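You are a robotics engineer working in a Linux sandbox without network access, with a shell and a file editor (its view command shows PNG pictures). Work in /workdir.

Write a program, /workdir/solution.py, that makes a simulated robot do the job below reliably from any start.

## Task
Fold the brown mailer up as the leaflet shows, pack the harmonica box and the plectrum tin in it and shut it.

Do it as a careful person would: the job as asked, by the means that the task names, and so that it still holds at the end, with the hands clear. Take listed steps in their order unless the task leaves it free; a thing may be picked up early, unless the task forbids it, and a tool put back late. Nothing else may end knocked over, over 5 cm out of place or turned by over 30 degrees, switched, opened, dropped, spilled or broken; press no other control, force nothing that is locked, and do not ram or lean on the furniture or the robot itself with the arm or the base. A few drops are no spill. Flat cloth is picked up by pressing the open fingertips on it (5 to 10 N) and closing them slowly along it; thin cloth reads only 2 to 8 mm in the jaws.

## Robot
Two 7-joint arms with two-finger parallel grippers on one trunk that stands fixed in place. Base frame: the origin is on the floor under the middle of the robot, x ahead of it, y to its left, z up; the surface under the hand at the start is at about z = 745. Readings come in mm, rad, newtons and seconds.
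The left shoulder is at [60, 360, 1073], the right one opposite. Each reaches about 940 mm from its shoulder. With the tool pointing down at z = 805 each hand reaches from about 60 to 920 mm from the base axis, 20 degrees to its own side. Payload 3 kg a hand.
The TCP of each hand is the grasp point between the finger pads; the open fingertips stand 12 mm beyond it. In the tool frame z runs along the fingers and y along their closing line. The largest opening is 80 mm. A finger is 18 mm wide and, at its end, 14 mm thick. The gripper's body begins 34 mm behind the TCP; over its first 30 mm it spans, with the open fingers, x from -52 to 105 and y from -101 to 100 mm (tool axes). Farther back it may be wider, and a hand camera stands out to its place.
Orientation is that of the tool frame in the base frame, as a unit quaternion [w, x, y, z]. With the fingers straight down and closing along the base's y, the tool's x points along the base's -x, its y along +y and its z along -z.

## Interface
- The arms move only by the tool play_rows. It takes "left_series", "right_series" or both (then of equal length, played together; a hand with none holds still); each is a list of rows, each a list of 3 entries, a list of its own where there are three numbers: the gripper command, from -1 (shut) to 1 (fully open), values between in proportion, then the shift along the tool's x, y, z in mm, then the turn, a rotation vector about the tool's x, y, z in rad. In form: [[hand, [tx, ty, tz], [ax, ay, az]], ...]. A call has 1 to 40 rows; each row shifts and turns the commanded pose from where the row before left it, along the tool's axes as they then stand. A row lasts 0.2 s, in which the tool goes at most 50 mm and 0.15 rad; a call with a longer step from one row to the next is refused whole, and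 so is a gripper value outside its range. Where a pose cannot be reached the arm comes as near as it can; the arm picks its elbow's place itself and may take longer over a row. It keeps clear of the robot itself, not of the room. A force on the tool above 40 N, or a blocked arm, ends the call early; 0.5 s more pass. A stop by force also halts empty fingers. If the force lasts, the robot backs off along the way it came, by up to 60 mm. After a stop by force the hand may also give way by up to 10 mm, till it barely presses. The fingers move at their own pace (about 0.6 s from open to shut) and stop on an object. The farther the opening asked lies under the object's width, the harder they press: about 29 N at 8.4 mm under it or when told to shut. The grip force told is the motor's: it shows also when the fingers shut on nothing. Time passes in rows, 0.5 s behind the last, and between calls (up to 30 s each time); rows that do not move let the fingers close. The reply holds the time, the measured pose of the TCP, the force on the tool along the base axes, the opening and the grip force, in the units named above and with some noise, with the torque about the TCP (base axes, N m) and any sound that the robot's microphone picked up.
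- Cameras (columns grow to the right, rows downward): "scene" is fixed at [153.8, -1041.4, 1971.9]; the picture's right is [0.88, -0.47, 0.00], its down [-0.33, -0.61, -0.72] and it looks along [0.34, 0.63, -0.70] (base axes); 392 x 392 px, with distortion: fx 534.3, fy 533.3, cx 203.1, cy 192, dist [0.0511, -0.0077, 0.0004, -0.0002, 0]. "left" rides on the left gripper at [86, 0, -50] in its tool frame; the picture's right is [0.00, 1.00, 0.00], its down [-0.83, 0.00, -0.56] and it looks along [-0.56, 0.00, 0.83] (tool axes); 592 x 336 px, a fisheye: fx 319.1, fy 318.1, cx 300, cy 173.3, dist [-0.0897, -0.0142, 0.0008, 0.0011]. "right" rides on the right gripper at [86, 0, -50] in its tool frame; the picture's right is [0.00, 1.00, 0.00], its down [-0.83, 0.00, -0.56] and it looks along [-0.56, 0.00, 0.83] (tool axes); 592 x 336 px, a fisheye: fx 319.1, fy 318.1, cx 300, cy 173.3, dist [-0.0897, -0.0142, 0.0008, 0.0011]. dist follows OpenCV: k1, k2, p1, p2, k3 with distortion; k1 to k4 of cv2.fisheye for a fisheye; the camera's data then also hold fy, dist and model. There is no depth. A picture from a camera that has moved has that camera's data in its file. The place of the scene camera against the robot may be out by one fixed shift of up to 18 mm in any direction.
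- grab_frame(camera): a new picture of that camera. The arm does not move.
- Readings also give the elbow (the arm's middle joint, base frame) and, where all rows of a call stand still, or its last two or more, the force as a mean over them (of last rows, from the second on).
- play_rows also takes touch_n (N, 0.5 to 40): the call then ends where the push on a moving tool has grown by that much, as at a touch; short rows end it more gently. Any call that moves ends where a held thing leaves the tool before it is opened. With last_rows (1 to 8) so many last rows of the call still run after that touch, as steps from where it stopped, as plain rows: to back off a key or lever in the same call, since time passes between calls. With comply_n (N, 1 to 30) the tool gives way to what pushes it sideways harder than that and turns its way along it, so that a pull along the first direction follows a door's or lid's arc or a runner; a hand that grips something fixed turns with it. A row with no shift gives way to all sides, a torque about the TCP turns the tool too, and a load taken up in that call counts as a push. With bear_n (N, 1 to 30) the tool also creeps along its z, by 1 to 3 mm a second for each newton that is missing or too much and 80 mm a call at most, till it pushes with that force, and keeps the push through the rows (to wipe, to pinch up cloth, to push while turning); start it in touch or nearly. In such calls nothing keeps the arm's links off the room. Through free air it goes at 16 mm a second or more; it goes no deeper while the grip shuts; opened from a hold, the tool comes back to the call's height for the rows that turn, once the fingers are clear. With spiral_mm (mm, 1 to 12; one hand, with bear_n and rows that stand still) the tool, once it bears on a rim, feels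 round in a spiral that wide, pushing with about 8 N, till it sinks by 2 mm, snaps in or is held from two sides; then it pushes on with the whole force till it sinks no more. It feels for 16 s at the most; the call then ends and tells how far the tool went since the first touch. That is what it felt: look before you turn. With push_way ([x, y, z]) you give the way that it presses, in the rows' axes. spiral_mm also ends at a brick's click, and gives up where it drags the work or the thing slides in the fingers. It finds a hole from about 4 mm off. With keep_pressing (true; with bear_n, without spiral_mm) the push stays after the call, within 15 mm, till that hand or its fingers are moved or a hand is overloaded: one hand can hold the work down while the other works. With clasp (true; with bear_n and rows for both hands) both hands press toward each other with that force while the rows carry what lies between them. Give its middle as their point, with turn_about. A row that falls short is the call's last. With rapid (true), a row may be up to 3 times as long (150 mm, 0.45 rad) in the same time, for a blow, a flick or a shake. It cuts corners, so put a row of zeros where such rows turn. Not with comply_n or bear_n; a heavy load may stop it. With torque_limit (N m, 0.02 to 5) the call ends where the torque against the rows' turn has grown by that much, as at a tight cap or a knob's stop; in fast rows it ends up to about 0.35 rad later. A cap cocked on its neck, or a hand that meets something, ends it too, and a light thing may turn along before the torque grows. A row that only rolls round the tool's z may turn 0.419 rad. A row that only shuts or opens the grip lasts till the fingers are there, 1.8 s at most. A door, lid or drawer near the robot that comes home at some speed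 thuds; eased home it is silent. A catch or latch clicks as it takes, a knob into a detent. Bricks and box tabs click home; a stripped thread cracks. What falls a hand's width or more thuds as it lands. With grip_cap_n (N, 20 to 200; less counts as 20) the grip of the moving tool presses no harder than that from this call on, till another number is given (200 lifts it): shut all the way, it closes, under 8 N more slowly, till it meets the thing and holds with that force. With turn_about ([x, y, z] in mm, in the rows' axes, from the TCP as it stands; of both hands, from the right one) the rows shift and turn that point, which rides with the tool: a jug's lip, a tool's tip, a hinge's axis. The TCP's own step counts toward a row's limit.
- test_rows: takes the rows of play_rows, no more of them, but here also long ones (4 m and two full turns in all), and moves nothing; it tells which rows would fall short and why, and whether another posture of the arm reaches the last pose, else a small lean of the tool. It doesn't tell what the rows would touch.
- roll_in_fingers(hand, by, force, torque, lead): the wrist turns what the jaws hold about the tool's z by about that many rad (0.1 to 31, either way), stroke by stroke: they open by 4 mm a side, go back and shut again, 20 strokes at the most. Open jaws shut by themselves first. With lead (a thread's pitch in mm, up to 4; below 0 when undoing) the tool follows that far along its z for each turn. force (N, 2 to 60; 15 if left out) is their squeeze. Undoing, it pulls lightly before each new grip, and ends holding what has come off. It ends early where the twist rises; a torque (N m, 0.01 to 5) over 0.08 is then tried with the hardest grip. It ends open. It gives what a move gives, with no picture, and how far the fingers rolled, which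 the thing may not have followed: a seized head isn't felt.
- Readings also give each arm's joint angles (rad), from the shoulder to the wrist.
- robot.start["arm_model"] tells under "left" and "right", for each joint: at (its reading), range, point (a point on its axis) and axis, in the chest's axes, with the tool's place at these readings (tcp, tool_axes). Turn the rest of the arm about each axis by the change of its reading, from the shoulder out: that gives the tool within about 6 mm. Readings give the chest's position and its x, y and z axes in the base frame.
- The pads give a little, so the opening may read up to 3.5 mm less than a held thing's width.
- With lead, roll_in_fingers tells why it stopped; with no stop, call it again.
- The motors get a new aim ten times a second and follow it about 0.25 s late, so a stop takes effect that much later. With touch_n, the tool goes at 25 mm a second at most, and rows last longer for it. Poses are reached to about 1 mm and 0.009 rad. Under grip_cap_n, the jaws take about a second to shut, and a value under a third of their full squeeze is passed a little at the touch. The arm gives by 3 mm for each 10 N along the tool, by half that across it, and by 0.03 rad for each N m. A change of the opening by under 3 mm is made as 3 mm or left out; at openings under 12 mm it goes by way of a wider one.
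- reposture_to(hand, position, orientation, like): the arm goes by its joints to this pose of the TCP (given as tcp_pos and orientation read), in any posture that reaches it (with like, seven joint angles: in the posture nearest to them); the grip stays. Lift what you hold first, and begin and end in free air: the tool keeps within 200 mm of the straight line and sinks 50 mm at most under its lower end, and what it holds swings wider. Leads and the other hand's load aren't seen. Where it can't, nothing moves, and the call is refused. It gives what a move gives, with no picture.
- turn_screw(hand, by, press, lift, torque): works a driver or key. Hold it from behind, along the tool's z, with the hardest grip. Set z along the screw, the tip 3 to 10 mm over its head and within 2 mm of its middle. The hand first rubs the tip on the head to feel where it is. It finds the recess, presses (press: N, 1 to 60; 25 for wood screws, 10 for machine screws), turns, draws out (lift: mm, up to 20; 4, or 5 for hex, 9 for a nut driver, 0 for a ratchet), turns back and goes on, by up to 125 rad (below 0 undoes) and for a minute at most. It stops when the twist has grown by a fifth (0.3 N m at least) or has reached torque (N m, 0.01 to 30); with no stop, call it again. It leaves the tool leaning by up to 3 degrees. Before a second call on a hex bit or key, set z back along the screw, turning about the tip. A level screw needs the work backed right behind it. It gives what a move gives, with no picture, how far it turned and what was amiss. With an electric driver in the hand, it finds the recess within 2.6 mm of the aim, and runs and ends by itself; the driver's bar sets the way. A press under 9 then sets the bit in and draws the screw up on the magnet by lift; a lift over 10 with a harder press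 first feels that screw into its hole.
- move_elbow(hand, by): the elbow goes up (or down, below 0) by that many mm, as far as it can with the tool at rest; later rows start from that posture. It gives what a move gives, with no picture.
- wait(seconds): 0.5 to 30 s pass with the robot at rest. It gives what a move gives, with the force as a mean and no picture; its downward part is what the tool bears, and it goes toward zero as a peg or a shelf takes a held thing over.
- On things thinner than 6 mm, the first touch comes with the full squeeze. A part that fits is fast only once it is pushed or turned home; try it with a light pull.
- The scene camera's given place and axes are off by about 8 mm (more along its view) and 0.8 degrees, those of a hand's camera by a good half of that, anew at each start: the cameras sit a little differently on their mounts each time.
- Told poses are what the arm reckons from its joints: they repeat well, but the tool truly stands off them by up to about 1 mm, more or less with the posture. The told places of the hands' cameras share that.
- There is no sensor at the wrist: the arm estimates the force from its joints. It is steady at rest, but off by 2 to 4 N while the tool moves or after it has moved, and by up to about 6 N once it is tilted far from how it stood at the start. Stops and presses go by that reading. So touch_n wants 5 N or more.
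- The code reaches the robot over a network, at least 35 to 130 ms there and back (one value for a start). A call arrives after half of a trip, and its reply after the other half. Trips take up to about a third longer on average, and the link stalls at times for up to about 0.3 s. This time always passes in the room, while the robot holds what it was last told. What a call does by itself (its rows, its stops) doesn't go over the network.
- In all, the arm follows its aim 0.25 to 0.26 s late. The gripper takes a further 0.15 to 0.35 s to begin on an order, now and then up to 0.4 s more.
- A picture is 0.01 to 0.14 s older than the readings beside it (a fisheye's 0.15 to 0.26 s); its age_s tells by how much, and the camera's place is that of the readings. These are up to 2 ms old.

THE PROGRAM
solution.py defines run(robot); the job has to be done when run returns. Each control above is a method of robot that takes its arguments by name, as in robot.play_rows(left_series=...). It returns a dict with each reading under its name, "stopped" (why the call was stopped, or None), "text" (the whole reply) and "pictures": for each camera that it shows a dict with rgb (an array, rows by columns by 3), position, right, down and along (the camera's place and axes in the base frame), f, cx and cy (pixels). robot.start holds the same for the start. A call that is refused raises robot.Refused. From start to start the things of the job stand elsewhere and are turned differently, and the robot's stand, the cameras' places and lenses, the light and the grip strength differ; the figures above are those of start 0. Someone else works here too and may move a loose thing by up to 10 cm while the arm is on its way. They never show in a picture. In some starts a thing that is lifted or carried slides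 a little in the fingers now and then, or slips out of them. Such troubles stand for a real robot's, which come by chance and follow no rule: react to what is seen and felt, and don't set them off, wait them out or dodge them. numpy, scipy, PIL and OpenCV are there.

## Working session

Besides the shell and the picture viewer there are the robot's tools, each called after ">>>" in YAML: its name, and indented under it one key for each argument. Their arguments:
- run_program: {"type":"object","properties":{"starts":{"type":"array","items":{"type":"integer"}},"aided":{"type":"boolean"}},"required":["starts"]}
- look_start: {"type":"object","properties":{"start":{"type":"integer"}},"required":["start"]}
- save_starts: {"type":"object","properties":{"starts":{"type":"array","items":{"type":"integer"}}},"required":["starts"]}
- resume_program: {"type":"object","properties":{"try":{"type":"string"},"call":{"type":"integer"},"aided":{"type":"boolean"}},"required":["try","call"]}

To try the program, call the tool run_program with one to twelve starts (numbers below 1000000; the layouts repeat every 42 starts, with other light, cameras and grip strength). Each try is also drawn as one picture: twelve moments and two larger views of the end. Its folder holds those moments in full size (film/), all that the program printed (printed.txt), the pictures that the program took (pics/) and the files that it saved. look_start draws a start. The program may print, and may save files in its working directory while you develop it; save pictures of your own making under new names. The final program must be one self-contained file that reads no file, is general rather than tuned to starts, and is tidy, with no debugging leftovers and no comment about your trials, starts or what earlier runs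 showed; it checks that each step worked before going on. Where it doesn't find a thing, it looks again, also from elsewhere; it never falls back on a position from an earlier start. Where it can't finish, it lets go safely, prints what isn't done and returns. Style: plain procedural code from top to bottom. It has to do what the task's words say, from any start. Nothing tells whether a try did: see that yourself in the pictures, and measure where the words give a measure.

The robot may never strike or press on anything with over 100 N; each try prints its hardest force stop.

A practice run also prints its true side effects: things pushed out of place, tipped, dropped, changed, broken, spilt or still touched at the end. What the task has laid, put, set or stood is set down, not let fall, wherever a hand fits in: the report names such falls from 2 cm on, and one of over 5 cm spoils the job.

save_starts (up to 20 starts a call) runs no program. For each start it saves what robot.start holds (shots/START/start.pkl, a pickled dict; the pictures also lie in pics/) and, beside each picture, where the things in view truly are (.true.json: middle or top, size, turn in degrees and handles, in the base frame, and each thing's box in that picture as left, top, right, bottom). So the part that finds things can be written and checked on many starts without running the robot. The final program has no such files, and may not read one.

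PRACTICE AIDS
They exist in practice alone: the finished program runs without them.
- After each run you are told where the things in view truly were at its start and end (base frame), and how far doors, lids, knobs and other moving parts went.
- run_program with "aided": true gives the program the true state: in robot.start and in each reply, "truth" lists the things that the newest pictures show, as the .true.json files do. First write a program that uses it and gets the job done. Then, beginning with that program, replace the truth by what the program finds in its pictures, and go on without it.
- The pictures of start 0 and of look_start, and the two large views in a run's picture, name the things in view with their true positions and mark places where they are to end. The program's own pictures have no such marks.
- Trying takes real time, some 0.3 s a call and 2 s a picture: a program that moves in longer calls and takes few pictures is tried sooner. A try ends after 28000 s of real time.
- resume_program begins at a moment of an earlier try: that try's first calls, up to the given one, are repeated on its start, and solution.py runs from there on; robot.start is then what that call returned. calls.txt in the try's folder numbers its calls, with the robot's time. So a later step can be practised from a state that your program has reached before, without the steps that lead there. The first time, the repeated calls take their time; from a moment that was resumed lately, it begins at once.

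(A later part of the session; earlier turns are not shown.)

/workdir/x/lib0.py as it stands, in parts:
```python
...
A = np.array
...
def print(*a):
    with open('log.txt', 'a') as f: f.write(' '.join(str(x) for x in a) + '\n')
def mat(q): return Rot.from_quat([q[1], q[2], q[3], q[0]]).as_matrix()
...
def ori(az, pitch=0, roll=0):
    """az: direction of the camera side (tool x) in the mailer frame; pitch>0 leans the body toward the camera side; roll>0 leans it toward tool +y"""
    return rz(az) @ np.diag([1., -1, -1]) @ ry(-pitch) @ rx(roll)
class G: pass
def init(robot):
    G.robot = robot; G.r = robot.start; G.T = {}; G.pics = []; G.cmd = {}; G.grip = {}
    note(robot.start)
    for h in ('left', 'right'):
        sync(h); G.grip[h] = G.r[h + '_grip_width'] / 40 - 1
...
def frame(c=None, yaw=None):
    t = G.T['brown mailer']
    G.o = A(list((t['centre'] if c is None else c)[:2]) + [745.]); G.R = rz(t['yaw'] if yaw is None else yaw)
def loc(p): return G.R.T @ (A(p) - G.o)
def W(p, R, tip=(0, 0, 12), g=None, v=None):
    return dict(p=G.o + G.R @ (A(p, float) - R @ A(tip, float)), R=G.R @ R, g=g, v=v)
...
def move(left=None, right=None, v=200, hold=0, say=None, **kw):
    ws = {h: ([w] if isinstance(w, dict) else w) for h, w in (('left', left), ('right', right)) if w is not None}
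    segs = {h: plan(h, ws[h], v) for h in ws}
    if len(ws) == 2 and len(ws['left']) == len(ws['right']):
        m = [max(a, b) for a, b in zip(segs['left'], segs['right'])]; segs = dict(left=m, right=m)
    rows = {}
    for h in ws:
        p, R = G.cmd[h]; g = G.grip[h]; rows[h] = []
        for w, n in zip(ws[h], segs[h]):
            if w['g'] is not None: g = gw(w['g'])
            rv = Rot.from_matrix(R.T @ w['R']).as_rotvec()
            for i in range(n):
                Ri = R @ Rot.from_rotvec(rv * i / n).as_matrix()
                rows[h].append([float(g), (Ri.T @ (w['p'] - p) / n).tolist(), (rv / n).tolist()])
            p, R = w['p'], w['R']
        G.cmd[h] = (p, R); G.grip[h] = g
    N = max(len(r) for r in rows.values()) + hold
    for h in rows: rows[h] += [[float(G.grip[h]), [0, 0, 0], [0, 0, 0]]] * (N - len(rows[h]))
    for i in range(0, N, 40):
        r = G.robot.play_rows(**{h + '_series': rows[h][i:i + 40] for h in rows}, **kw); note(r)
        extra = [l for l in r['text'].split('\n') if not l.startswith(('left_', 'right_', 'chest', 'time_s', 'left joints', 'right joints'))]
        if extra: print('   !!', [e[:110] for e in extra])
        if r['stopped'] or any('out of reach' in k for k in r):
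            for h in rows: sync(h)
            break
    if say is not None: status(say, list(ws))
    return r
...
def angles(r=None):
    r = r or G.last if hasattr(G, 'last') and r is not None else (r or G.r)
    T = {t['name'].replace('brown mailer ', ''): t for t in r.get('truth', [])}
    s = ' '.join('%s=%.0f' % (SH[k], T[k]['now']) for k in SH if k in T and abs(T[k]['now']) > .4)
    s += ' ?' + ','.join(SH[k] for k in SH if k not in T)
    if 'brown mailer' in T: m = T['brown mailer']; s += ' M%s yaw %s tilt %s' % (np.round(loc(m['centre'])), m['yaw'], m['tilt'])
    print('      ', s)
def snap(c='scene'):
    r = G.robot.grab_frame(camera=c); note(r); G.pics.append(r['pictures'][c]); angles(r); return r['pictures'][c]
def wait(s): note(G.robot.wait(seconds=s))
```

View /workdir/v/a.png

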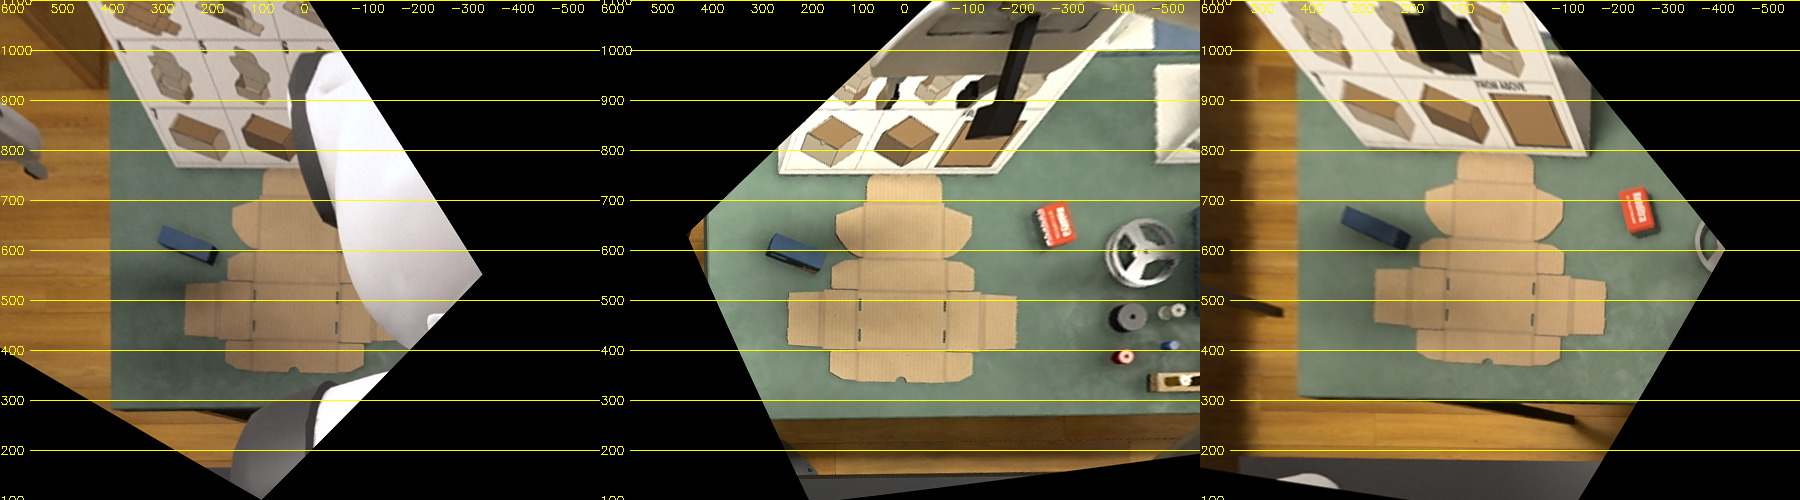

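```bash
cd /workdir; cat >> x/lib0.py <<'EOF'
def variant():
    x = G.robot.start['pictures']['scene']['position'][0]
    return int(np.argmin(np.abs(A([153.2, 234.1, 169.7, -116.5, 273.0, 258.9, 242.8]) - x)))
def cs(a): return np.cos(np.radians(a)), np.sin(np.radians(a))
EOF
cat > x/e1.py <<'EOF'
def run(robot):
    init(robot); frame(); V = variant(); print('variant', V)
    if V == 0:
        move(right=W([270, -80, 60], ori(-90), g=0))
        for p, r in [(0, 0), (-8, 0), (-20, 0), (-40, 0), (0, 8), (0, 20), (15, 15)]:
            zz = 8.5 * abs(cs(p)[1]) + 10 * abs(cs(r)[1])
            move(right=[W([270, -80, zz + 4], ori(-90, p, r)), W([270, -80, zz - 4], ori(-90, p, r), v=20)], hold=1, say='p%d r%d' % (p, r))
        move(right=W([270, -80, 30], ori(-90), g=80))
        for r in (-8, -20, -35):
            t = (0, -40, 12); zz = 10 * abs(cs(r)[1])
            move(right=[W([270, -80, zz + 4], ori(-90, 0, r), t), W([270, -80, zz - 4], ori(-90, 0, r), t, v=20)], hold=1, say='open r%d' % r)
            print(loc(A(G.r['right_tcp_pos']) + mat(G.r['right_orientation']) @ t))
    if V == 1:
        L = ori(-90)
        move(W([0, 0, 40], L, g=80), W([300, 0, 200], L)); snap('left')
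        move([W([0, 0, 8], L), W([0, 0, -3], L, v=20)], hold=1, say='press')
        for y in (-5, -10, -30):
            move(W([0, y, -3], L), v=30, say='drag'); angles()
        move(W([0, -135, -3], L), v=80, say='drag'); angles()
        frame()
        # right hand pushes the overhanging front wall up
        move([W([0, 0, 40], L), W([-90, 30, 40], ori(180, 15, 15), g=0), W([-90, 30, 12], ori(180, 15, 15)), W([-90, 30, 0], ori(180, 15, 15), v=20)])
        t = (0, 40, 12)
        def F(r): return ori(0, 0, r)
        def arc(a, r, roll, v=None): return W([70, -56.5 - r * cs(a)[0], r * cs(a)[1]], F(roll), t, v=v)
        move(right=[W([70, -140, 100], F(35), t), W([70, -140, -15], F(35), t), W([70, -112, -10], F(35), t)], hold=1, say='under'); snap('right')
        for a in (0, 5, 15, 30):
            move(right=arc(a, 55, 35), v=40, hold=2, say='a%d' % a); angles()
        move(right=arc(5, 55, 35), v=60, hold=1, say='back'); angles()
        move(right=[arc(30, 55, 35), arc(60, 55, 20)], v=100, say='60'); angles()
        move(right=arc(20, 55, 35), v=100, say='back'); angles()
        move(right=[arc(60, 55, 20), arc(90, 55, 5)], v=100, hold=2, say='90'); angles()
        move(right=[arc(60, 55, 20), arc(35, 55, 30)], v=100, say='back'); angles()
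        wait(3); angles(); snap('scene')
    if V in (2, 3):
        L = ori(180, 15)
        if V == 2: R = ori(0, 3); t = (-8.7, 0, 12); g = 0; z0 = .5
        else: R = ori(-90, 0, -3); t = (0, -40, 12); g = 80; z0 = .3
        move(W([-50, 0, 120], L, g=0), W([226, 0, 100], R, t, g=g))
        move(W([-50, 0, 14], L), W([226, 0, 10], R, t))
        move(W([-50, 0, -5], L), W([226, 0, z0], R, t), v=20, hold=1, say='press L')
        snap('right')
        move(right=W([213, 0, z0], R, t), v=20, hold=1, say='R in'); angles()
        for z in (2, 4, 6, 9, 12, 16, 22):
            x = 88 + np.sqrt(130 ** 2 - z ** 2) - 5
            move(right=W([x, 0, z], R, t), v=20, say='R up'); angles()
        snap('scene')
EOF
./mk x/lib0.py x/e1.py
```

```text
(no output)
```

>>> run_program:
  starts: [30,72,114,156]
  aided: true

```text
start 30: the program ran to its end; ended at 20 s after 12 calls; force stops 3, the hardest at 40 N; side effects: none; picture: runs/011_start30/film.png
truly, at the start (base frame, mm): brown mailer middle [469.0, 6.0, 746.0], turned -92.0 degrees; harmonica box middle [598.0, 214.0, 756.0], turned -112.0 degrees; brown mailer inside top [473.0, 6.0, 748.0], turned -92.0 degrees; plectrum tin middle [643.0, -279.0, 754.0], turned -165.0 degrees; reel table middle [465.0, -420.0, 752.0], turned -90.0 degrees; brown mailer right inner wall middle [462.0, -183.0, 746.0], turned to 0.0 degrees (shut 90.0, open 0.0); empty reel middle [590.0, -452.0, 750.0], turned -90.0 degrees; brown mailer right wall top middle [463.0, -149.0, 746.0], turned to -0.0 degrees (shut 90.0, open 0.0); brown mailer left inner wall middle [475.0, 195.0, 746.0], turned to 0.0 degrees (shut 90.0, open 0.0); brown mailer right back ear middle [552.0, -107.0, 746.0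], turned to 0.0 degrees (shut 90.0, open 0.0); reel nut middle [390.0, -405.0, 752.0], turned -90.0 degrees; brown mailer left wall top middle [474.0, 161.0, 746.0], turned to 0.0 degrees (shut 90.0, open 0.0); brown mailer right outer wall middle [465.0, -114.0, 746.0], turned to -0.0 degrees (shut 90.0, open 0.0); brown mailer right lid wing middle [640.0, -100.0, 746.0], turned to 0.0 degrees (shut 90.0, open 0.0); guide roller middle [475.0, -500.0, 754.0], turned -90.0 degrees; brown mailer left back ear middle [559.0, 113.0, 746.0], turned to 0.0 degrees (shut 90.0, open 0.0)
truly, at the end (base frame, mm): brown mailer middle [469.0, 6.0, 746.0], turned -92.0 degrees; harmonica box middle [598.0, 214.0, 756.0], turned -112.0 degrees; brown mailer inside top [473.0, 6.0, 748.0], turned -92.0 degrees; plectrum tin middle [643.0, -279.0, 754.0], turned -165.0 degrees; brown mailer right inner wall middle [462.0, -183.0, 746.0], turned to 0.0 degrees (shut 90.0, open 0.0); brown mailer right wall top middle [463.0, -149.0, 746.0], turned to -0.0 degrees (shut 90.0, open 0.0); brown mailer right front ear middle [378.0, -101.0, 746.0], turned to -0.0 degrees (shut 90.0, open 0.0); brown mailer right outer wall middle [465.0, -114.0, 746.0], turned to -0.0 degrees (shut 90.0, open 0.0); brown mailer right back ear middle [552.0, -107.0, 746.0], turned to 0.0 degrees (shut 90.0, open 0.0); brown mailer front wall middle [381.0, 9.0, 746.0], turned to 0.0 degrees (shut 90.0, open 0.0); brown mailer right lid wing middle [640.0, -100.0, 746.0], turned to 0.0 degrees (shut 90.0, open 0.0); brown mailer back wall middle [557.0, 3.0, 746.0], turned to -0.0 degrees (shut 90.0, open 0.0); brown mailer left inner wall middle [475.0, 195.0, 746.0], turned to 0.0 degrees (shut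 90.0, open 0.0); empty reel middle [590.0, -452.0, 750.0], turned -90.0 degrees; brown mailer left wall top middle [474.0, 161.0, 746.0], turned to 0.0 degrees (shut 90.0, open 0.0); brown mailer left back ear middle [559.0, 113.0, 746.0], turned to 0.0 degrees (shut 90.0, open 0.0)
truly, parts that move: brown mailer right inner wall turns from 90 (shut) to 0 (open) degrees: 0 at the start, 0 to 0 on the way, 0 at the end; brown mailer right wall top turns from 90 (shut) to 0 (open) degrees: -0 at the start, -0 to -0 on the way, -0 at the end; brown mailer left inner wall turns from 90 (shut) to 0 (open) degrees: 0 at the start, 0 to 0 on the way, 0 at the end; brown mailer right back ear turns from 90 (shut) to 0 (open) degrees: 0 at the start, 0 to 0 on the way, 0 at the end; brown mailer left wall top turns from 90 (shut) to 0 (open) degrees: 0 at the start, 0 to 0 on the way, 0 at the end; brown mailer right outer wall turns from 90 (shut) to 0 (open) degrees: -0 at the start, -0 to -0 on the way, -0 at the end; brown mailer right lid wing turns from 90 (shut) to 0 (open) degrees: 0 at the start, 0 to 0 on the way, 0 at the end; brown mailer left back ear turns from 90 (shut) to 0 (open) degrees: 0 at the start, 0 to 0 on the way, 0 at the end

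start 72: the program ran to its end; ended at 33 s after 21 calls; force stops 5, the hardest at 58 N; side effects: band mailer left side is still touched; picture: runs/011_start72/film.png
truly, at the start (base frame, mm): brown mailer middle [469.0, 6.0, 746.0], turned -92.0 degrees; harmonica box middle [598.0, 214.0, 756.0], turned -112.0 degrees; brown mailer inside top [473.0, 6.0, 748.0], turned -92.0 degrees; plectrum tin middle [643.0, -279.0, 754.0], turned -165.0 degrees; brown mailer left lid wing middle [647.0, 100.0, 746.0], turned to 0.0 degrees (shut 90.0, open 0.0); brown mailer right inner wall middle [462.0, -183.0, 746.0], turned to 0.0 degrees (shut 90.0, open 0.0); brown mailer left back ear middle [559.0, 113.0, 746.0], turned to 0.0 degrees (shut 90.0, open 0.0); brown mailer right back ear middle [552.0, -107.0, 746.0], turned to 0.0 degrees (shut 90.0, open 0.0); brown mailer right wall top middle [463.0, -149.0, 746.0], turned to -0.0 degrees (shut 90.0, open 0.0); brown mailer right lid wing middle [640.0, -100.0, 746.0], turned to 0.0 degrees (shut 90.0, open 0.0); brown mailer right outer wall middle [465.0, -114.0, 746.0], turned to -0.0 degrees (shut 90.0, open 0.0); brown mailer left inner wall middle [475.0, 195.0, 746.0], turned to 0.0 degrees (shut 90.0, open 0.0); reel table middle [465.0, -420.0, 752.0], turned -90.0 degrees; leaflet middle [850.0, 29.0, 878.0], turned -91.0 degrees; brown mailer left wall top middle [474.0, 161.0, 746.0], turned to 0.0 degrees (shut 90.0, open 0.0); empty reel middle [590.0, -452.0, 750.0], turned -90.0 degrees
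truly, at the end (base frame, mm): brown mailer middle [420.0, 7.0, 747.0], turned -92.0 degrees; harmonica box middle [598.0, 214.0, 756.0], turned -112.0 degrees; brown mailer inside top [424.0, 7.0, 748.0], turned -92.0 degrees; plectrum tin middle [643.0, -279.0, 754.0], turned -165.0 degrees; brown mailer left outer wall middle [424.0, 127.0, 747.0], turned to -0.0 degrees (shut 90.0, open 0.0); brown mailer left back ear middle [510.0, 114.0, 747.0], turned to 0.1 degrees (shut 90.0, open 0.0); brown mailer left wall top middle [425.0, 162.0, 747.0], turned to 0.0 degrees (shut 90.0, open 0.0); brown mailer right front ear middle [329.0, -100.0, 747.0], turned to 0.0 degrees (shut 90.0, open 0.0); brown mailer front wall middle [332.0, 10.0, 747.0], turned to -0.0 degrees (shut 90.0, open 0.0); brown mailer left inner wall middle [427.0, 196.0, 747.0], turned to 0.0 degrees (shut 90.0, open 0.0); brown mailer right outer wall middle [415.0, -113.0, 747.0], turned to 0.0 degrees (shut 90.0, open 0.0); brown mailer back wall middle [508.0, 4.0, 746.0], turned to 0.0 degrees (shut 90.0, open 0.0); brown mailer left front ear middle [337.0, 120.0, 747.0], turned to 0.0 degrees (shut 90.0, open 0.0); brown mailer right wall top middle [414.0, -148.0, 747.0], turned to -0.0 degrees (shut 90.0, open 0.0); brown mailer left lid wing middle [598.0, 100.0, 747.0], turned to 0.0 degrees (shut 90.0, open 0.0); brown mailer right inner wall middle [413.0, -182.0, 747.0], turned to -0.0 degrees (shut 90.0, open 0.0)
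truly, parts that move: brown mailer left lid wing turns from 90 (shut) to 0 (open) degrees: 0 at the start, 0 to 0 on the way, 0 at the end; brown mailer right inner wall turns from 90 (shut) to 0 (open) degrees: 0 at the start, 0 to 0 on the way, -0 at the end; brown mailer left back ear turns from 90 (shut) to 0 (open) degrees: 0 at the start, 0 to 0.1 on the way, 0.1 at the end; brown mailer right back ear turns from 90 (shut) to 0 (open) degrees: 0 at the start, 0 to 0.1 on the way, 0.1 at the end; brown mailer right wall top turns from 90 (shut) to 0 (open) degrees: -0 at the start, -0 to -0 on the way, -0 at the end; brown mailer right lid wing turns from 90 (shut) to 0 (open) degrees: 0 at the start, 0 to 0 on the way, 0 at the end; brown mailer right outer wall turns from 90 (shut) to 0 (open) degrees: -0 at the start, -0 to -0 on the way, 0 at the end; brown mailer left inner wall turns from 90 (shut) to 0 (open) degrees: 0 at the start, 0 to 0 on the way, 0 at the end

start 114: the program ran to its end; ended at 14 s after 13 calls; force stops 0; side effects: band mailer is still touched; picture: runs/011_start114/film.png
truly, at the start (base frame, mm): brown mailer middle [469.0, 6.0, 746.0], turned -92.0 degrees; harmonica box middle [598.0, 214.0, 756.0], turned -112.0 degrees; brown mailer inside top [473.0, 6.0, 748.0], turned -92.0 degrees; plectrum tin middle [643.0, -279.0, 754.0], turned -165.0 degrees; brown mailer left back ear middle [559.0, 113.0, 746.0], turned to 0.0 degrees (shut 90.0, open 0.0); brown mailer left inner wall middle [475.0, 195.0, 746.0], turned to 0.0 degrees (shut 90.0, open 0.0); brown mailer left lid wing middle [647.0, 100.0, 746.0], turned to 0.0 degrees (shut 90.0, open 0.0); brown mailer left wall top middle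 [474.0, 161.0, 746.0], turned to 0.0 degrees (shut 90.0, open 0.0); brown mailer left outer wall middle [473.0, 126.0, 746.0], turned to -0.0 degrees (shut 90.0, open 0.0); brown mailer back wall middle [557.0, 3.0, 746.0], turned to -0.0 degrees (shut 90.0, open 0.0); brown mailer lid middle [643.0, 0.0, 746.0], turned to -0.0 degrees (shut 90.0, open 0.0); brown mailer left front ear middle [386.0, 119.0, 746.0], turned to -0.0 degrees (shut 90.0, open 0.0); empty reel middle [590.0, -452.0, 750.0], turned -90.0 degrees; reel table middle [465.0, -420.0, 752.0], turned -90.0 degrees; leaflet middle [850.0, 29.0, 878.0], turned -91.0 degrees; brown mailer right inner wall middle [462.0, -183.0, 746.0], turned to 0.0 degrees (shut 90.0, open 0.0)
truly, at the end (base frame, mm): brown mailer middle [469.0, 7.0, 746.0], turned -92.0 degrees; harmonica box middle [598.0, 214.0, 756.0], turned -112.0 degrees; brown mailer inside top [473.0, 7.0, 748.0], turned -92.0 degrees; plectrum tin middle [643.0, -279.0, 754.0], turned -165.0 degrees; brown mailer right inner wall middle [462.0, -182.0, 747.0], turned to 0.7 degrees (shut 90.0, open 0.0); brown mailer left outer wall middle [473.0, 127.0, 747.0], turned to 0.0 degrees (shut 90.0, open 0.0); brown mailer right wall top middle [463.0, -148.0, 747.0], turned to 0.9 degrees (shut 90.0, open 0.0); brown mailer left wall top middle [475.0, 162.0, 747.0], turned to -0.0 degrees (shut 90.0, open 0.0); brown mailer back wall middle [557.0, 4.0, 746.0], turned to -0.0 degrees (shut 90.0, open 0.0); brown mailer left back ear middle [560.0, 114.0, 747.0], turned to 0.0 degrees (shut 90.0, open 0.0); brown mailer front wall middle [381.0, 10.0, 747.0], turned to 0.0 degrees (shut 90.0, open 0.0); brown mailer left front ear middle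 [387.0, 120.0, 747.0], turned to 0.0 degrees (shut 90.0, open 0.0); brown mailer right outer wall middle [465.0, -113.0, 746.0], turned to -0.0 degrees (shut 90.0, open 0.0); brown mailer left inner wall middle [476.0, 196.0, 747.0], turned to -0.0 degrees (shut 90.0, open 0.0); brown mailer right front ear middle [379.0, -100.0, 747.0], turned to 0.0 degrees (shut 90.0, open 0.0); brown mailer right back ear middle [552.0, -106.0, 747.0], turned to 0.0 degrees (shut 90.0, open 0.0)
truly, parts that move: brown mailer left back ear turns from 90 (shut) to 0 (open) degrees: 0 at the start, 0 to 0 on the way, 0 at the end; brown mailer left inner wall turns from 90 (shut) to 0 (open) degrees: 0 at the start, 0 to 0 on the way, -0 at the end; brown mailer left lid wing turns from 90 (shut) to 0 (open) degrees: 0 at the start, 0 to 0 on the way, 0 at the end; brown mailer left wall top turns from 90 (shut) to 0 (open) degrees: 0 at the start, 0 to 0 on the way, -0 at the end; brown mailer left outer wall turns from 90 (shut) to 0 (open) degrees: -0 at the start, -0 to -0 on the way, 0 at the end; brown mailer back wall turns from 90 (shut) to 0 (open) degrees: -0 at the start, -0 to -0 on the way, -0 at the end; brown mailer lid turns from 90 (shut) to 0 (open) degrees: -0 at the start, -0 to -0 on the way, -0 at the end; brown mailer left front ear turns from 90 (shut) to 0 (open) degrees: -0 at the start, -0 to -0 on the way, 0 at the end

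start 156: the program ran to its end; ended at 14 s after 13 calls; force stops 1, the hardest at 40 N; side effects: band mailer is still touched; picture: runs/011_start156/film.png
truly, at the start (base frame, mm): brown mailer middle [469.0, 6.0, 746.0], turned -92.0 degrees; harmonica box middle [598.0, 214.0, 756.0], turned -112.0 degrees; brown mailer inside top [473.0, 6.0, 748.0], turned -92.0 degrees; plectrum tin middle [643.0, -279.0, 754.0], turned -165.0 degrees; brown mailer right inner wall middle [462.0, -183.0, 746.0], turned to 0.0 degrees (shut 90.0, open 0.0); brown mailer right wall top middle [463.0, -149.0, 746.0], turned to -0.0 degrees (shut 90.0, open 0.0); brown mailer right back ear middle [552.0, -107.0, 746.0], turned to 0.0 degrees (shut 90.0, open 0.0); brown mailer right outer wall middle [465.0, -114.0, 746.0], turned to -0.0 degrees (shut 90.0, open 0.0); brown mailer right lid wing middle [640.0, -100.0, 746.0], turned to 0.0 degrees (shut 90.0, open 0.0); reel table middle [465.0, -420.0, 752.0], turned -90.0 degrees; brown mailer right front ear middle [378.0, -101.0, 746.0], turned to -0.0 degrees (shut 90.0, open 0.0); brown mailer left back ear middle [559.0, 113.0, 746.0], turned to 0.0 degrees (shut 90.0, open 0.0); empty reel middle [590.0, -452.0, 750.0], turned -90.0 degrees; brown mailer left inner wall middle [475.0, 195.0, 746.0], turned to 0.0 degrees (shut 90.0, open 0.0); brown mailer back wall middle [557.0, 3.0, 746.0], turned to -0.0 degrees (shut 90.0, open 0.0); reel nut middle [390.0, -405.0, 752.0], turned -90.0 degrees
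truly, at the end (base frame, mm): brown mailer middle [469.0, 12.0, 746.0], turned -92.0 degrees; harmonica box middle [598.0, 214.0, 756.0], turned -112.0 degrees; brown mailer inside top [473.0, 12.0, 748.0], turned -92.0 degrees; plectrum tin middle [643.0, -279.0, 754.0], turned -165.0 degrees; brown mailer right inner wall middle [462.0, -177.0, 748.0], turned to 0.0 degrees (shut 90.0, open 0.0); brown mailer right wall top middle [464.0, -143.0, 747.0], turned to 0.1 degrees (shut 90.0, open 0.0); brown mailer right outer wall middle [465.0, -108.0, 747.0], turned to 0.8 degrees (shut 90.0, open 0.0); brown mailer left outer wall middle [474.0, 132.0, 747.0], turned to 0.0 degrees (shut 90.0, open 0.0); brown mailer front wall middle [382.0, 15.0, 747.0], turned to 0.0 degrees (shut 90.0, open 0.0); brown mailer back wall middle [558.0, 9.0, 746.0], turned to -0.0 degrees (shut 90.0, open 0.0); brown mailer left front ear middle [387.0, 125.0, 747.0], turned to 0.0 degrees (shut 90.0, open 0.0); brown mailer left wall top middle [475.0, 167.0, 747.0], turned to -0.0 degrees (shut 90.0, open 0.0); brown mailer left back ear middle [560.0, 119.0, 747.0], turned to 0.0 degrees (shut 90.0, open 0.0); brown mailer right front ear middle [379.0, -95.0, 747.0], turned to 0.0 degrees (shut 90.0, open 0.0); brown mailer right back ear middle [552.0, -101.0, 747.0], turned to 0.0 degrees (shut 90.0, open 0.0); brown mailer left inner wall middle [477.0, 201.0, 747.0], turned to 0.0 degrees (shut 90.0, open 0.0)
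truly, parts that move: brown mailer right inner wall turns from 90 (shut) to 0 (open) degrees: 0 at the start, 0 to 0 on the way, 0 at the end; brown mailer right wall top turns from 90 (shut) to 0 (open) degrees: -0 at the start, -0 to 0.1 on the way, 0.1 at the end; brown mailer right back ear turns from 90 (shut) to 0 (open) degrees: 0 at the start, 0 to 0 on the way, 0 at the end; brown mailer right outer wall turns from 90 (shut) to 0 (open) degrees: -0 at the start, -0 to 1.1 on the way, 0.8 at the end; brown mailer right lid wing turns from 90 (shut) to 0 (open) degrees: 0 at the start, 0 to 0 on the way, 0 at the end; brown mailer right front ear turns from 90 (shut) to 0 (open) degrees: -0 at the start, -0 to -0 on the way, 0 at the end; brown mailer left back ear turns from 90 (shut) to 0 (open) degrees: 0 at the start, 0 to 0 on the way, 0 at the end; brown mailer left inner wall turns from 90 (shut) to 0 (open) degrees: 0 at the start, 0 to 0 on the way, 0 at the end
```

```bash
cd /workdir; for i in 4 3 2 1; do ./lg $i; done
```

```text
/workdir/runs/011_start114
variant 2
  6.2 press L | l tip[-50.3   0.5   4.8] err[-0.2  0.4  9.8] F[-0.9 -8.  25.8] w0.0 | r tip[234.8  -0.4   0.8] err[ 0.1 -0.4  0.8] F[-0.3  1.9  1.4] w0.0
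        ?L,lw,rw,T M[0. 0. 1.] yaw -92.0 tilt 0
  7.9 R in | r tip[227.   -0.5   0.8] err[ 5.2 -0.5  0.8] F[16.9  1.3  5.8] w0.0
        ?L,lw,rw,T M[0. 0. 1.] yaw -92.0 tilt 0
  8.8 R up | r tip[226.5  -0.6   0.8] err[ 4.8 -0.6 -0.7] F[16.1  2.4  3.3] w0.0
        ?L,lw,rw,T M[-1. -0.  1.] yaw -92.0 tilt 0
  9.6 R up | r tip[226.4  -0.4   2.7] err[ 4.7 -0.4 -0.8] F[14.   3.  -0.5] w0.0
       ro=1 ?L,lw,rw,T M[-1. -0.  1.] yaw -92.0 tilt 0
 10.4 R up | r tip[226.4  -0.5   4.5] err[ 4.8 -0.5 -1. ] F[13.4  3.8  0.6] w0.0
       ro=2 ?L,lw,rw,T M[-1. -0.  1.] yaw -92.0 tilt 0
 11.2 R up | r tip[221.7  -0.8   8.6] err[ 0.3 -0.7  0.1] F[1.1 0.  0.7] w0.0
       rt=1 ri=1 ?L,lw,rw,T M[-1. -0.  1.] yaw -92.0 tilt 0
 12.0 R up | r tip[221.1  -0.2  11.6] err[-0.  -0.2  0.1] F[ 0.6  0.8 -0.5] w0.0
       rt=1 ri=1 ?L,lw,rw,T M[-1. -0.  1.] yaw -92.0 tilt 0
 13.0 R up | r tip[221.2  -0.8  15.2] err[ 0.5 -0.8 -0.3] F[ 0.8  0.8 -0.1] w0.0
       rt=1 ri=1 ?L,lw,rw,T M[-1. -0.  1.] yaw -92.0 tilt 0
 14.1 R up | r tip[220.1  -0.6  21.7] err[ 0.3 -0.6  0.2] F[-0.3  1.1 -0.6] w0.0
       rt=1 ri=1 ?L,lw,rw,T M[-1. -0.  1.] yaw -92.0 tilt 0
       rt=1 ri=1 ?L,lw,rw,T M[-1. -0.  1.] yaw -92.0 tilt 0
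/workdir/runs/011_start156
variant 3
  5.9 press L | l tip[-50.3  -0.2   5.2] err[-0.2 -0.3 10.2] F[-1.5 -6.9 26.1] w0.0 | r tip[186.   -0.9   3. ] err[-0.  -0.9  0.6] F[ 0.9  0.9 -2.6] w80.0
        ?L,lw,rw,T M[0. 0. 1.] yaw -92.0 tilt 0
   !! ['stops so far: 1, the hardest at 40 N', 'stopped in row 5 (left hand): the force on the tool passed its limit at 40 N (the readings are from after the ']
  7.7 R in | r tip[177.9   0.6   2.3] err[0. 0. 0.] F[ 0.8  1.1 -2.6] w80.0
        ?L,lw,rw,T M[-2. -0.  1.] yaw -92.0 tilt 0
   !! ['stops so far: 1, the hardest at 40 N']
  8.7 R up | r tip[173.4  -0.7   3.8] err[ 0.3 -0.7 -0.3] F[ 2.7 -0.8 -3.9] w80.0
        ?L,lw,rw,T M[-6. -0.  1.] yaw -92.0 tilt 0
   !! ['stops so far: 1, the hardest at 40 N']
  9.5 R up | r tip[173.3  -0.5   5.9] err[ 0.3 -0.5 -0.2] F[ 1.6 -1.6 -4.9] w80.0
       ro=1 ?L,lw,rw,T M[-6. -0.  1.] yaw -92.0 tilt 0
   !! ['stops so far: 1, the hardest at 40 N']
 10.3 R up | r tip[173.4  -0.6   8. ] err[ 0.4 -0.6 -0.1] F[ 0.5 -0.3 -4.9] w80.0
       ro=1 ?L,lw,rw,T M[-6. -0.  1.] yaw -92.0 tilt 0
   !! ['stops so far: 1, the hardest at 40 N']
 11.0 R up | r tip[173.7  -0.8  11.7] err[ 0.9 -0.8  0.6] F[-1.2 -0.8 -5.4] w80.0
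       ro=1 ?L,lw,rw,T M[-6. -0.  1.] yaw -92.0 tilt 0
   !! ['stops so far: 1, the hardest at 40 N']
 11.8 R up | r tip[173.   -0.7  14.3] err[ 0.4 -0.7  0.2] F[ 1.2  0.7 -2.9] w80.0
       ro=1 ?L,lw,rw,T M[-6. -0.  1.] yaw -92.0 tilt 0
   !! ['stops so far: 1, the hardest at 40 N']
 12.8 R up | r tip[172.4  -0.5  18.3] err[ 0.3 -0.6  0.2] F[ 0.4  0.3 -5. ] w80.0
       ro=1 ?L,lw,rw,T M[-6. -0.  1.] yaw -92.0 tilt 0
   !! ['stops so far: 1, the hardest at 40 N']
 13.8 R up | r tip[171.7  -0.7  24.3] err[ 0.4 -0.7  0.2] F[ 1.9  0.2 -3.6] w80.0
       ro=1 ?L,lw,rw,T M[-6. -0.  1.] yaw -92.0 tilt 0
       ro=1 ?L,lw,rw,T M[-6. -0.  1.] yaw -92.0 tilt 0
/workdir/runs/011_start30
variant 0
   !! ['stops so far: 1, the hardest at 40 N', 'stopped in row 5 (right hand): the force on the tool passed its limit at 40 N (the readings are from after the']
  3.6 p0 r0 | r tip[270.3 -79.2   1. ] err[0. 0. 0.] F[-0.6  2.9 -0.3] w5.9
   !! ['stops so far: 2, the hardest at 40 N', 'stopped in row 3 (right hand): the force on the tool passed its limit at 40 N (the readings are from after the']
  4.8 p-8 r0 | r tip[270.  -79.8   1. ] err[0. 0. 0.] F[-1.   0.5 -0.6] w0.0
   !! ['stops so far: 2, the hardest at 40 N']
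  6.4 p-20 r0 | r tip[269.9 -80.7   3. ] err[-0.1 -0.7  4.1] F[ 0.2 -2.4 12.2] w0.0
   !! ['stops so far: 2, the hardest at 40 N']
  8.2 p-40 r0 | r tip[270.3 -80.6   5.7] err[ 0.3 -0.5  4.2] F[ 1.1 -3.3 14.4] w0.0
   !! ['stops so far: 2, the hardest at 40 N']
 10.7 p0 r8 | r tip[269.5 -80.1   1.7] err[-0.5 -0.1  4.3] F[ 2.6 -1.6 15.8] w0.0
   !! ['stops so far: 2, the hardest at 40 N']
 12.3 p0 r20 | r tip[269.7 -80.3   4.5] err[-0.3 -0.3  5.1] F[ 2.4 -2.3 14.9] w0.0
   !! ['stops so far: 2, the hardest at 40 N']
 14.0 p15 r15 | r tip[269.5 -79.4   5.7] err[-0.5  0.5  4.9] F[ 0.5  2.  17.9] w0.0
   !! ['stops so far: 2, the hardest at 40 N']
   !! ['stops so far: 2, the hardest at 40 N']
 17.0 open r-8 | r tip[230.8 -80.4   6.9] err[ 0.2 -0.3  4. ] F[-3.  -2.2 10.4] w79.4
[270.5 -80.4   1.9]
   !! ['stops so far: 2, the hardest at 40 N']
 18.6 open r-20 | r tip[232.7 -80.2  17.1] err[ 0.  -0.2  4.1] F[-1.8 -3.7 15.7] w78.7
[270.6 -80.3   4.3]
   !! ['stops so far: 3, the hardest at 40 N', 'stopped in row 4 (right hand): the force on the tool passed its limit at 40 N (the readings are from after the']
 20.0 open r-35 | r tip[237.3 -80.2  30.8] err[0. 0. 0.] F[-1.2  0.1 -0.2] w79.7
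[270.5 -80.    8.5]
/workdir/runs/011_start72
variant 1
        ?ri,lw,rw,T M[0. 0. 1.] yaw -92.0 tilt 0
  4.0 press | l tip[0.5 0.  2.6] err[0.5 0.  5.6] F[-4.6 -4.7 17.9] w80.0
  4.7 drag | l tip[ 0.6 -2.   2.8] err[0.6 2.9 5.8] F[-1.7  3.1 14.6] w80.0
        ?li,lw,rw,T M[ 0. -2.  1.] yaw -92.0 tilt 0
  5.5 drag | l tip[ 0.5 -7.1  2.7] err[0.5 2.8 5.7] F[-2.   4.8 11.7] w80.0
        ?li,lw,rw,T M[ 0. -7.  1.] yaw -92.0 tilt 0
  6.8 drag | l tip[  0.4 -27.1   2.7] err[0.3 2.9 5.7] F[-1.5  5.2 12.9] w80.0
        ?ri,lw,rw,T M[ -0. -25.   1.] yaw -92.0 tilt 0
   !! ['stops so far: 1, the hardest at 40 N', 'stopped in row 4 (left hand): the force on the tool passed its limit at 40 N (the readings are from after the ']
  8.1 drag | l tip[ -0.  -59.3   2.7] err[0. 0. 0.] F[-0.4  0.4  0.7] w80.0
        ?ri,lw,rw,T M[  1. -51.   1.] yaw -92.0 tilt 0
   !! ['stops so far: 1, the hardest at 40 N']
   !! ['stops so far: 2, the hardest at 46 N', 'stopped in row 17 (right hand): the force on the tool passed its limit at 46 N (the readings are from after th']
 16.1 under | r tip[  66.9 -101.9    9.6] err[0. 0. 0.] F[ 2.  -2.4  0.9] w80.0
        ?rbe,L,rw,T M[-0.  1.  2.] yaw -92.0 tilt 0
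   !! ['stops so far: 3, the hardest at 54 N', 'stopped in row 4 (right hand): the force on the tool passed its limit at 54 N (the readings are from after the']
 17.4 a0 | r tip[  67.2 -102.6   10.9] err[0. 0. 0.] F[ 0.9 -3.4  0.5] w80.0
        ?rbe,L,rw,T M[-0.  1.  1.] yaw -92.0 tilt 0
   !! ['stops so far: 4, the hardest at 58 N', 'stopped in row 4 (right hand): the force on the tool passed its limit at 58 N (the readings are from after the']
 18.7 a5 | r tip[  67.4 -102.3   13.4] err[0. 0. 0.] F[-1.1 -4.2 -1.1] w80.0
        ?rbe,L,rw,T M[-0.  1.  2.] yaw -92.0 tilt 0
   !! ['stops so far: 5, the hardest at 58 N', 'stopped in row 4 (right hand): the force on the tool passed its limit at 43 N (the readings are from after the']
 20.0 a15 | r tip[  67.8 -102.4   18.1] err[0. 0. 0.] F[-0.6 -3.4 -2.2] w80.0
        ?rbe,L,rw,T M[-0.  1.  2.] yaw -92.0 tilt 0
   !! ['stops so far: 5, the hardest at 58 N']
 22.2 a30 | r tip[ 70.5 -71.   50. ] err[ 0.5  0.5 -0.4] F[ 1.7 -0.5  0.2] w80.0
        ?rbe,L,rw,T M[-0.  1.  1.] yaw -92.0 tilt 0
   !! ['stops so far: 5, the hardest at 58 N']
 23.3 back | r tip[ 69.6 -77.   30.7] err[-0.4  1.6  2.9] F[ 0.9  4.4 15.7] w78.4
        ?rbe,L,rw,T M[-0.  1.  2.] yaw -92.0 tilt 0
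   !! ['stops so far: 5, the hardest at 58 N']
 24.9 60 | r tip[ 70.3 -46.2  61.1] err[ 0.3  0.2 -0.2] F[ 0.9 -0.7  1.1] w80.0
        ?rbe,L,rw,T M[-0.  2.  2.] yaw -92.0 tilt 0
   !! ['stops so far: 5, the hardest at 58 N']
 25.8 back | r tip[ 70.5 -74.8  41.6] err[ 0.5  0.6 -0.2] F[ 0.5 -0.6  0.9] w80.0
        ?rbe,L,rw,T M[-0.  2.  2.] yaw -92.0 tilt 0
   !! ['stops so far: 5, the hardest at 58 N']
 27.6 90 | r tip[ 70.6 -16.   57.7] err[ 0.5  0.6 -0.7] F[1.9 0.2 1.9] w80.0
        ?L,lw,rw,T M[-0.  2.  2.] yaw -92.0 tilt 0
   !! ['stops so far: 5, the hardest at 58 N']
 28.9 back | r tip[ 70.3 -66.4  50.5] err[ 0.3  0.5 -1. ] F[-0.5  0.8  0.2] w80.0
        ?rbe,L,rw,T M[-0.  2.  2.] yaw -92.0 tilt 0
        ?rbe,L,rw,T M[-0.  2.  2.] yaw -92.0 tilt 0
        ?rbe,L,rw,T M[-0.  2.  2.] yaw -92.0 tilt 0
```

```bash
cd /workdir
sed -i "s/'left joints', 'right joints'))\]/'left joints', 'right joints', 'stops so far'))]/" x/lib0.py
cat > x/e1.py <<'EOF'
def run(robot):
    init(robot); frame(); V = variant(); print('variant', V)
    if V == 0:
        L = ori(-90)
        move(W([0, 0, 40], L, g=80), W([300, 0, 200], L)); snap('left')
        move(W([0, 0, 7], L)); move(W([0, 0, 0], L), v=10, say='press')
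        move(W([0, -145, 0], L), v=35, say='drag'); angles()
        frame()
        H = ori(180, 15, 0)
        move([W([0, 0, 40], L), W([-110, 85, 40], H, g=0), W([-70, 85, 10], H)]); move(W([-70, 85, 2], H), v=10, say='hold')
        t = (0, 40, 12)
        def F(r): return ori(0, 0, r)
        def arc(a, r, roll, v=None): return W([70, -56.5 - r * cs(a)[0], r * cs(a)[1]], F(roll), t, v=v)
        move(right=[W([70, -140, 100], F(35), t), W([70, -140, -8], F(35), t), W([70, -112, -6], F(35), t)], say='under'); snap('right')
        for a in (0, 5, 15, 30):
            move(right=arc(a, 55, 35), v=40, hold=2, say='a%d' % a); angles()
        move(right=arc(5, 55, 35), v=60, hold=1, say='back'); angles()
        move(right=[arc(30, 55, 35), arc(60, 55, 20)], v=100, say='60'); angles()
        move(right=arc(20, 55, 35), v=100, say='back'); angles()
        move(right=[arc(60, 55, 20), arc(90, 55, 5)], v=100, hold=2, say='90'); angles()
        move(right=[arc(60, 55, 20), arc(35, 55, 30)], v=100, say='back'); angles()
        wait(3); angles(); snap('scene')
        return
    if V == 1:
        L = ori(180, 15); hp = [-50, 0]; az = 0; u = A([1., 0, 0]); h0 = A([88., 0, 0]); r0 = 130.3
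    else:
        move(W([-100, 100, 150], ori(180), g=0))
        L = ori(90, 15); hp = [40, 40 if V == 2 else 100]; az = -90; u = A([0, -1., 0]); h0 = A([40, -56.5, 0]); r0 = 62.5
    def P(r, z, lean, v=None):
        if V < 3: return W(h0 + u * np.sqrt(r * r - max(0, z - 1) ** 2) + [0, 0, z], ori(az, lean), (-8.8, 0, 12), g=0, v=v)
        return W(h0 + u * np.sqrt(r * r - max(0, z - 1) ** 2) + [0, 0, z], ori(0, 0, lean), (0, 40, 12), g=80, v=v)
    l0 = 2.5 if V == 3 else 0
    w = P(r0 + 6, 0, l0); w['p'][2] += 80
    move(W(hp + [100], L, g=0), w)
    move(W(hp + [10], L), P(r0 + 6, 5, l0))
    move(W(hp + [0], L), v=10, say='press L')
    snap('right')
    for lean, top in ((l0, 8), (l0 + 2, 12), (l0 + 5, 16), (l0 + 8, 24)):
        z0 = (17.6 if V < 3 else 13.2) * cs(lean)[1]
        move(right=[P(r0 + 4, z0 + 3, lean), P(r0 + 3, z0 - .3, lean, 10), P(r0 - 2.5, z0 - .3, lean, 15)], v=40, hold=1, say='in'); angles()
        move(right=P(r0 - 2.5, top, lean), v=40, say='up'); angles()
        move(right=P(r0 + 5, top, lean), v=60); angles()
    snap('scene')
EOF
./mk x/lib0.py x/e1.py
```

```text
(no output)
```

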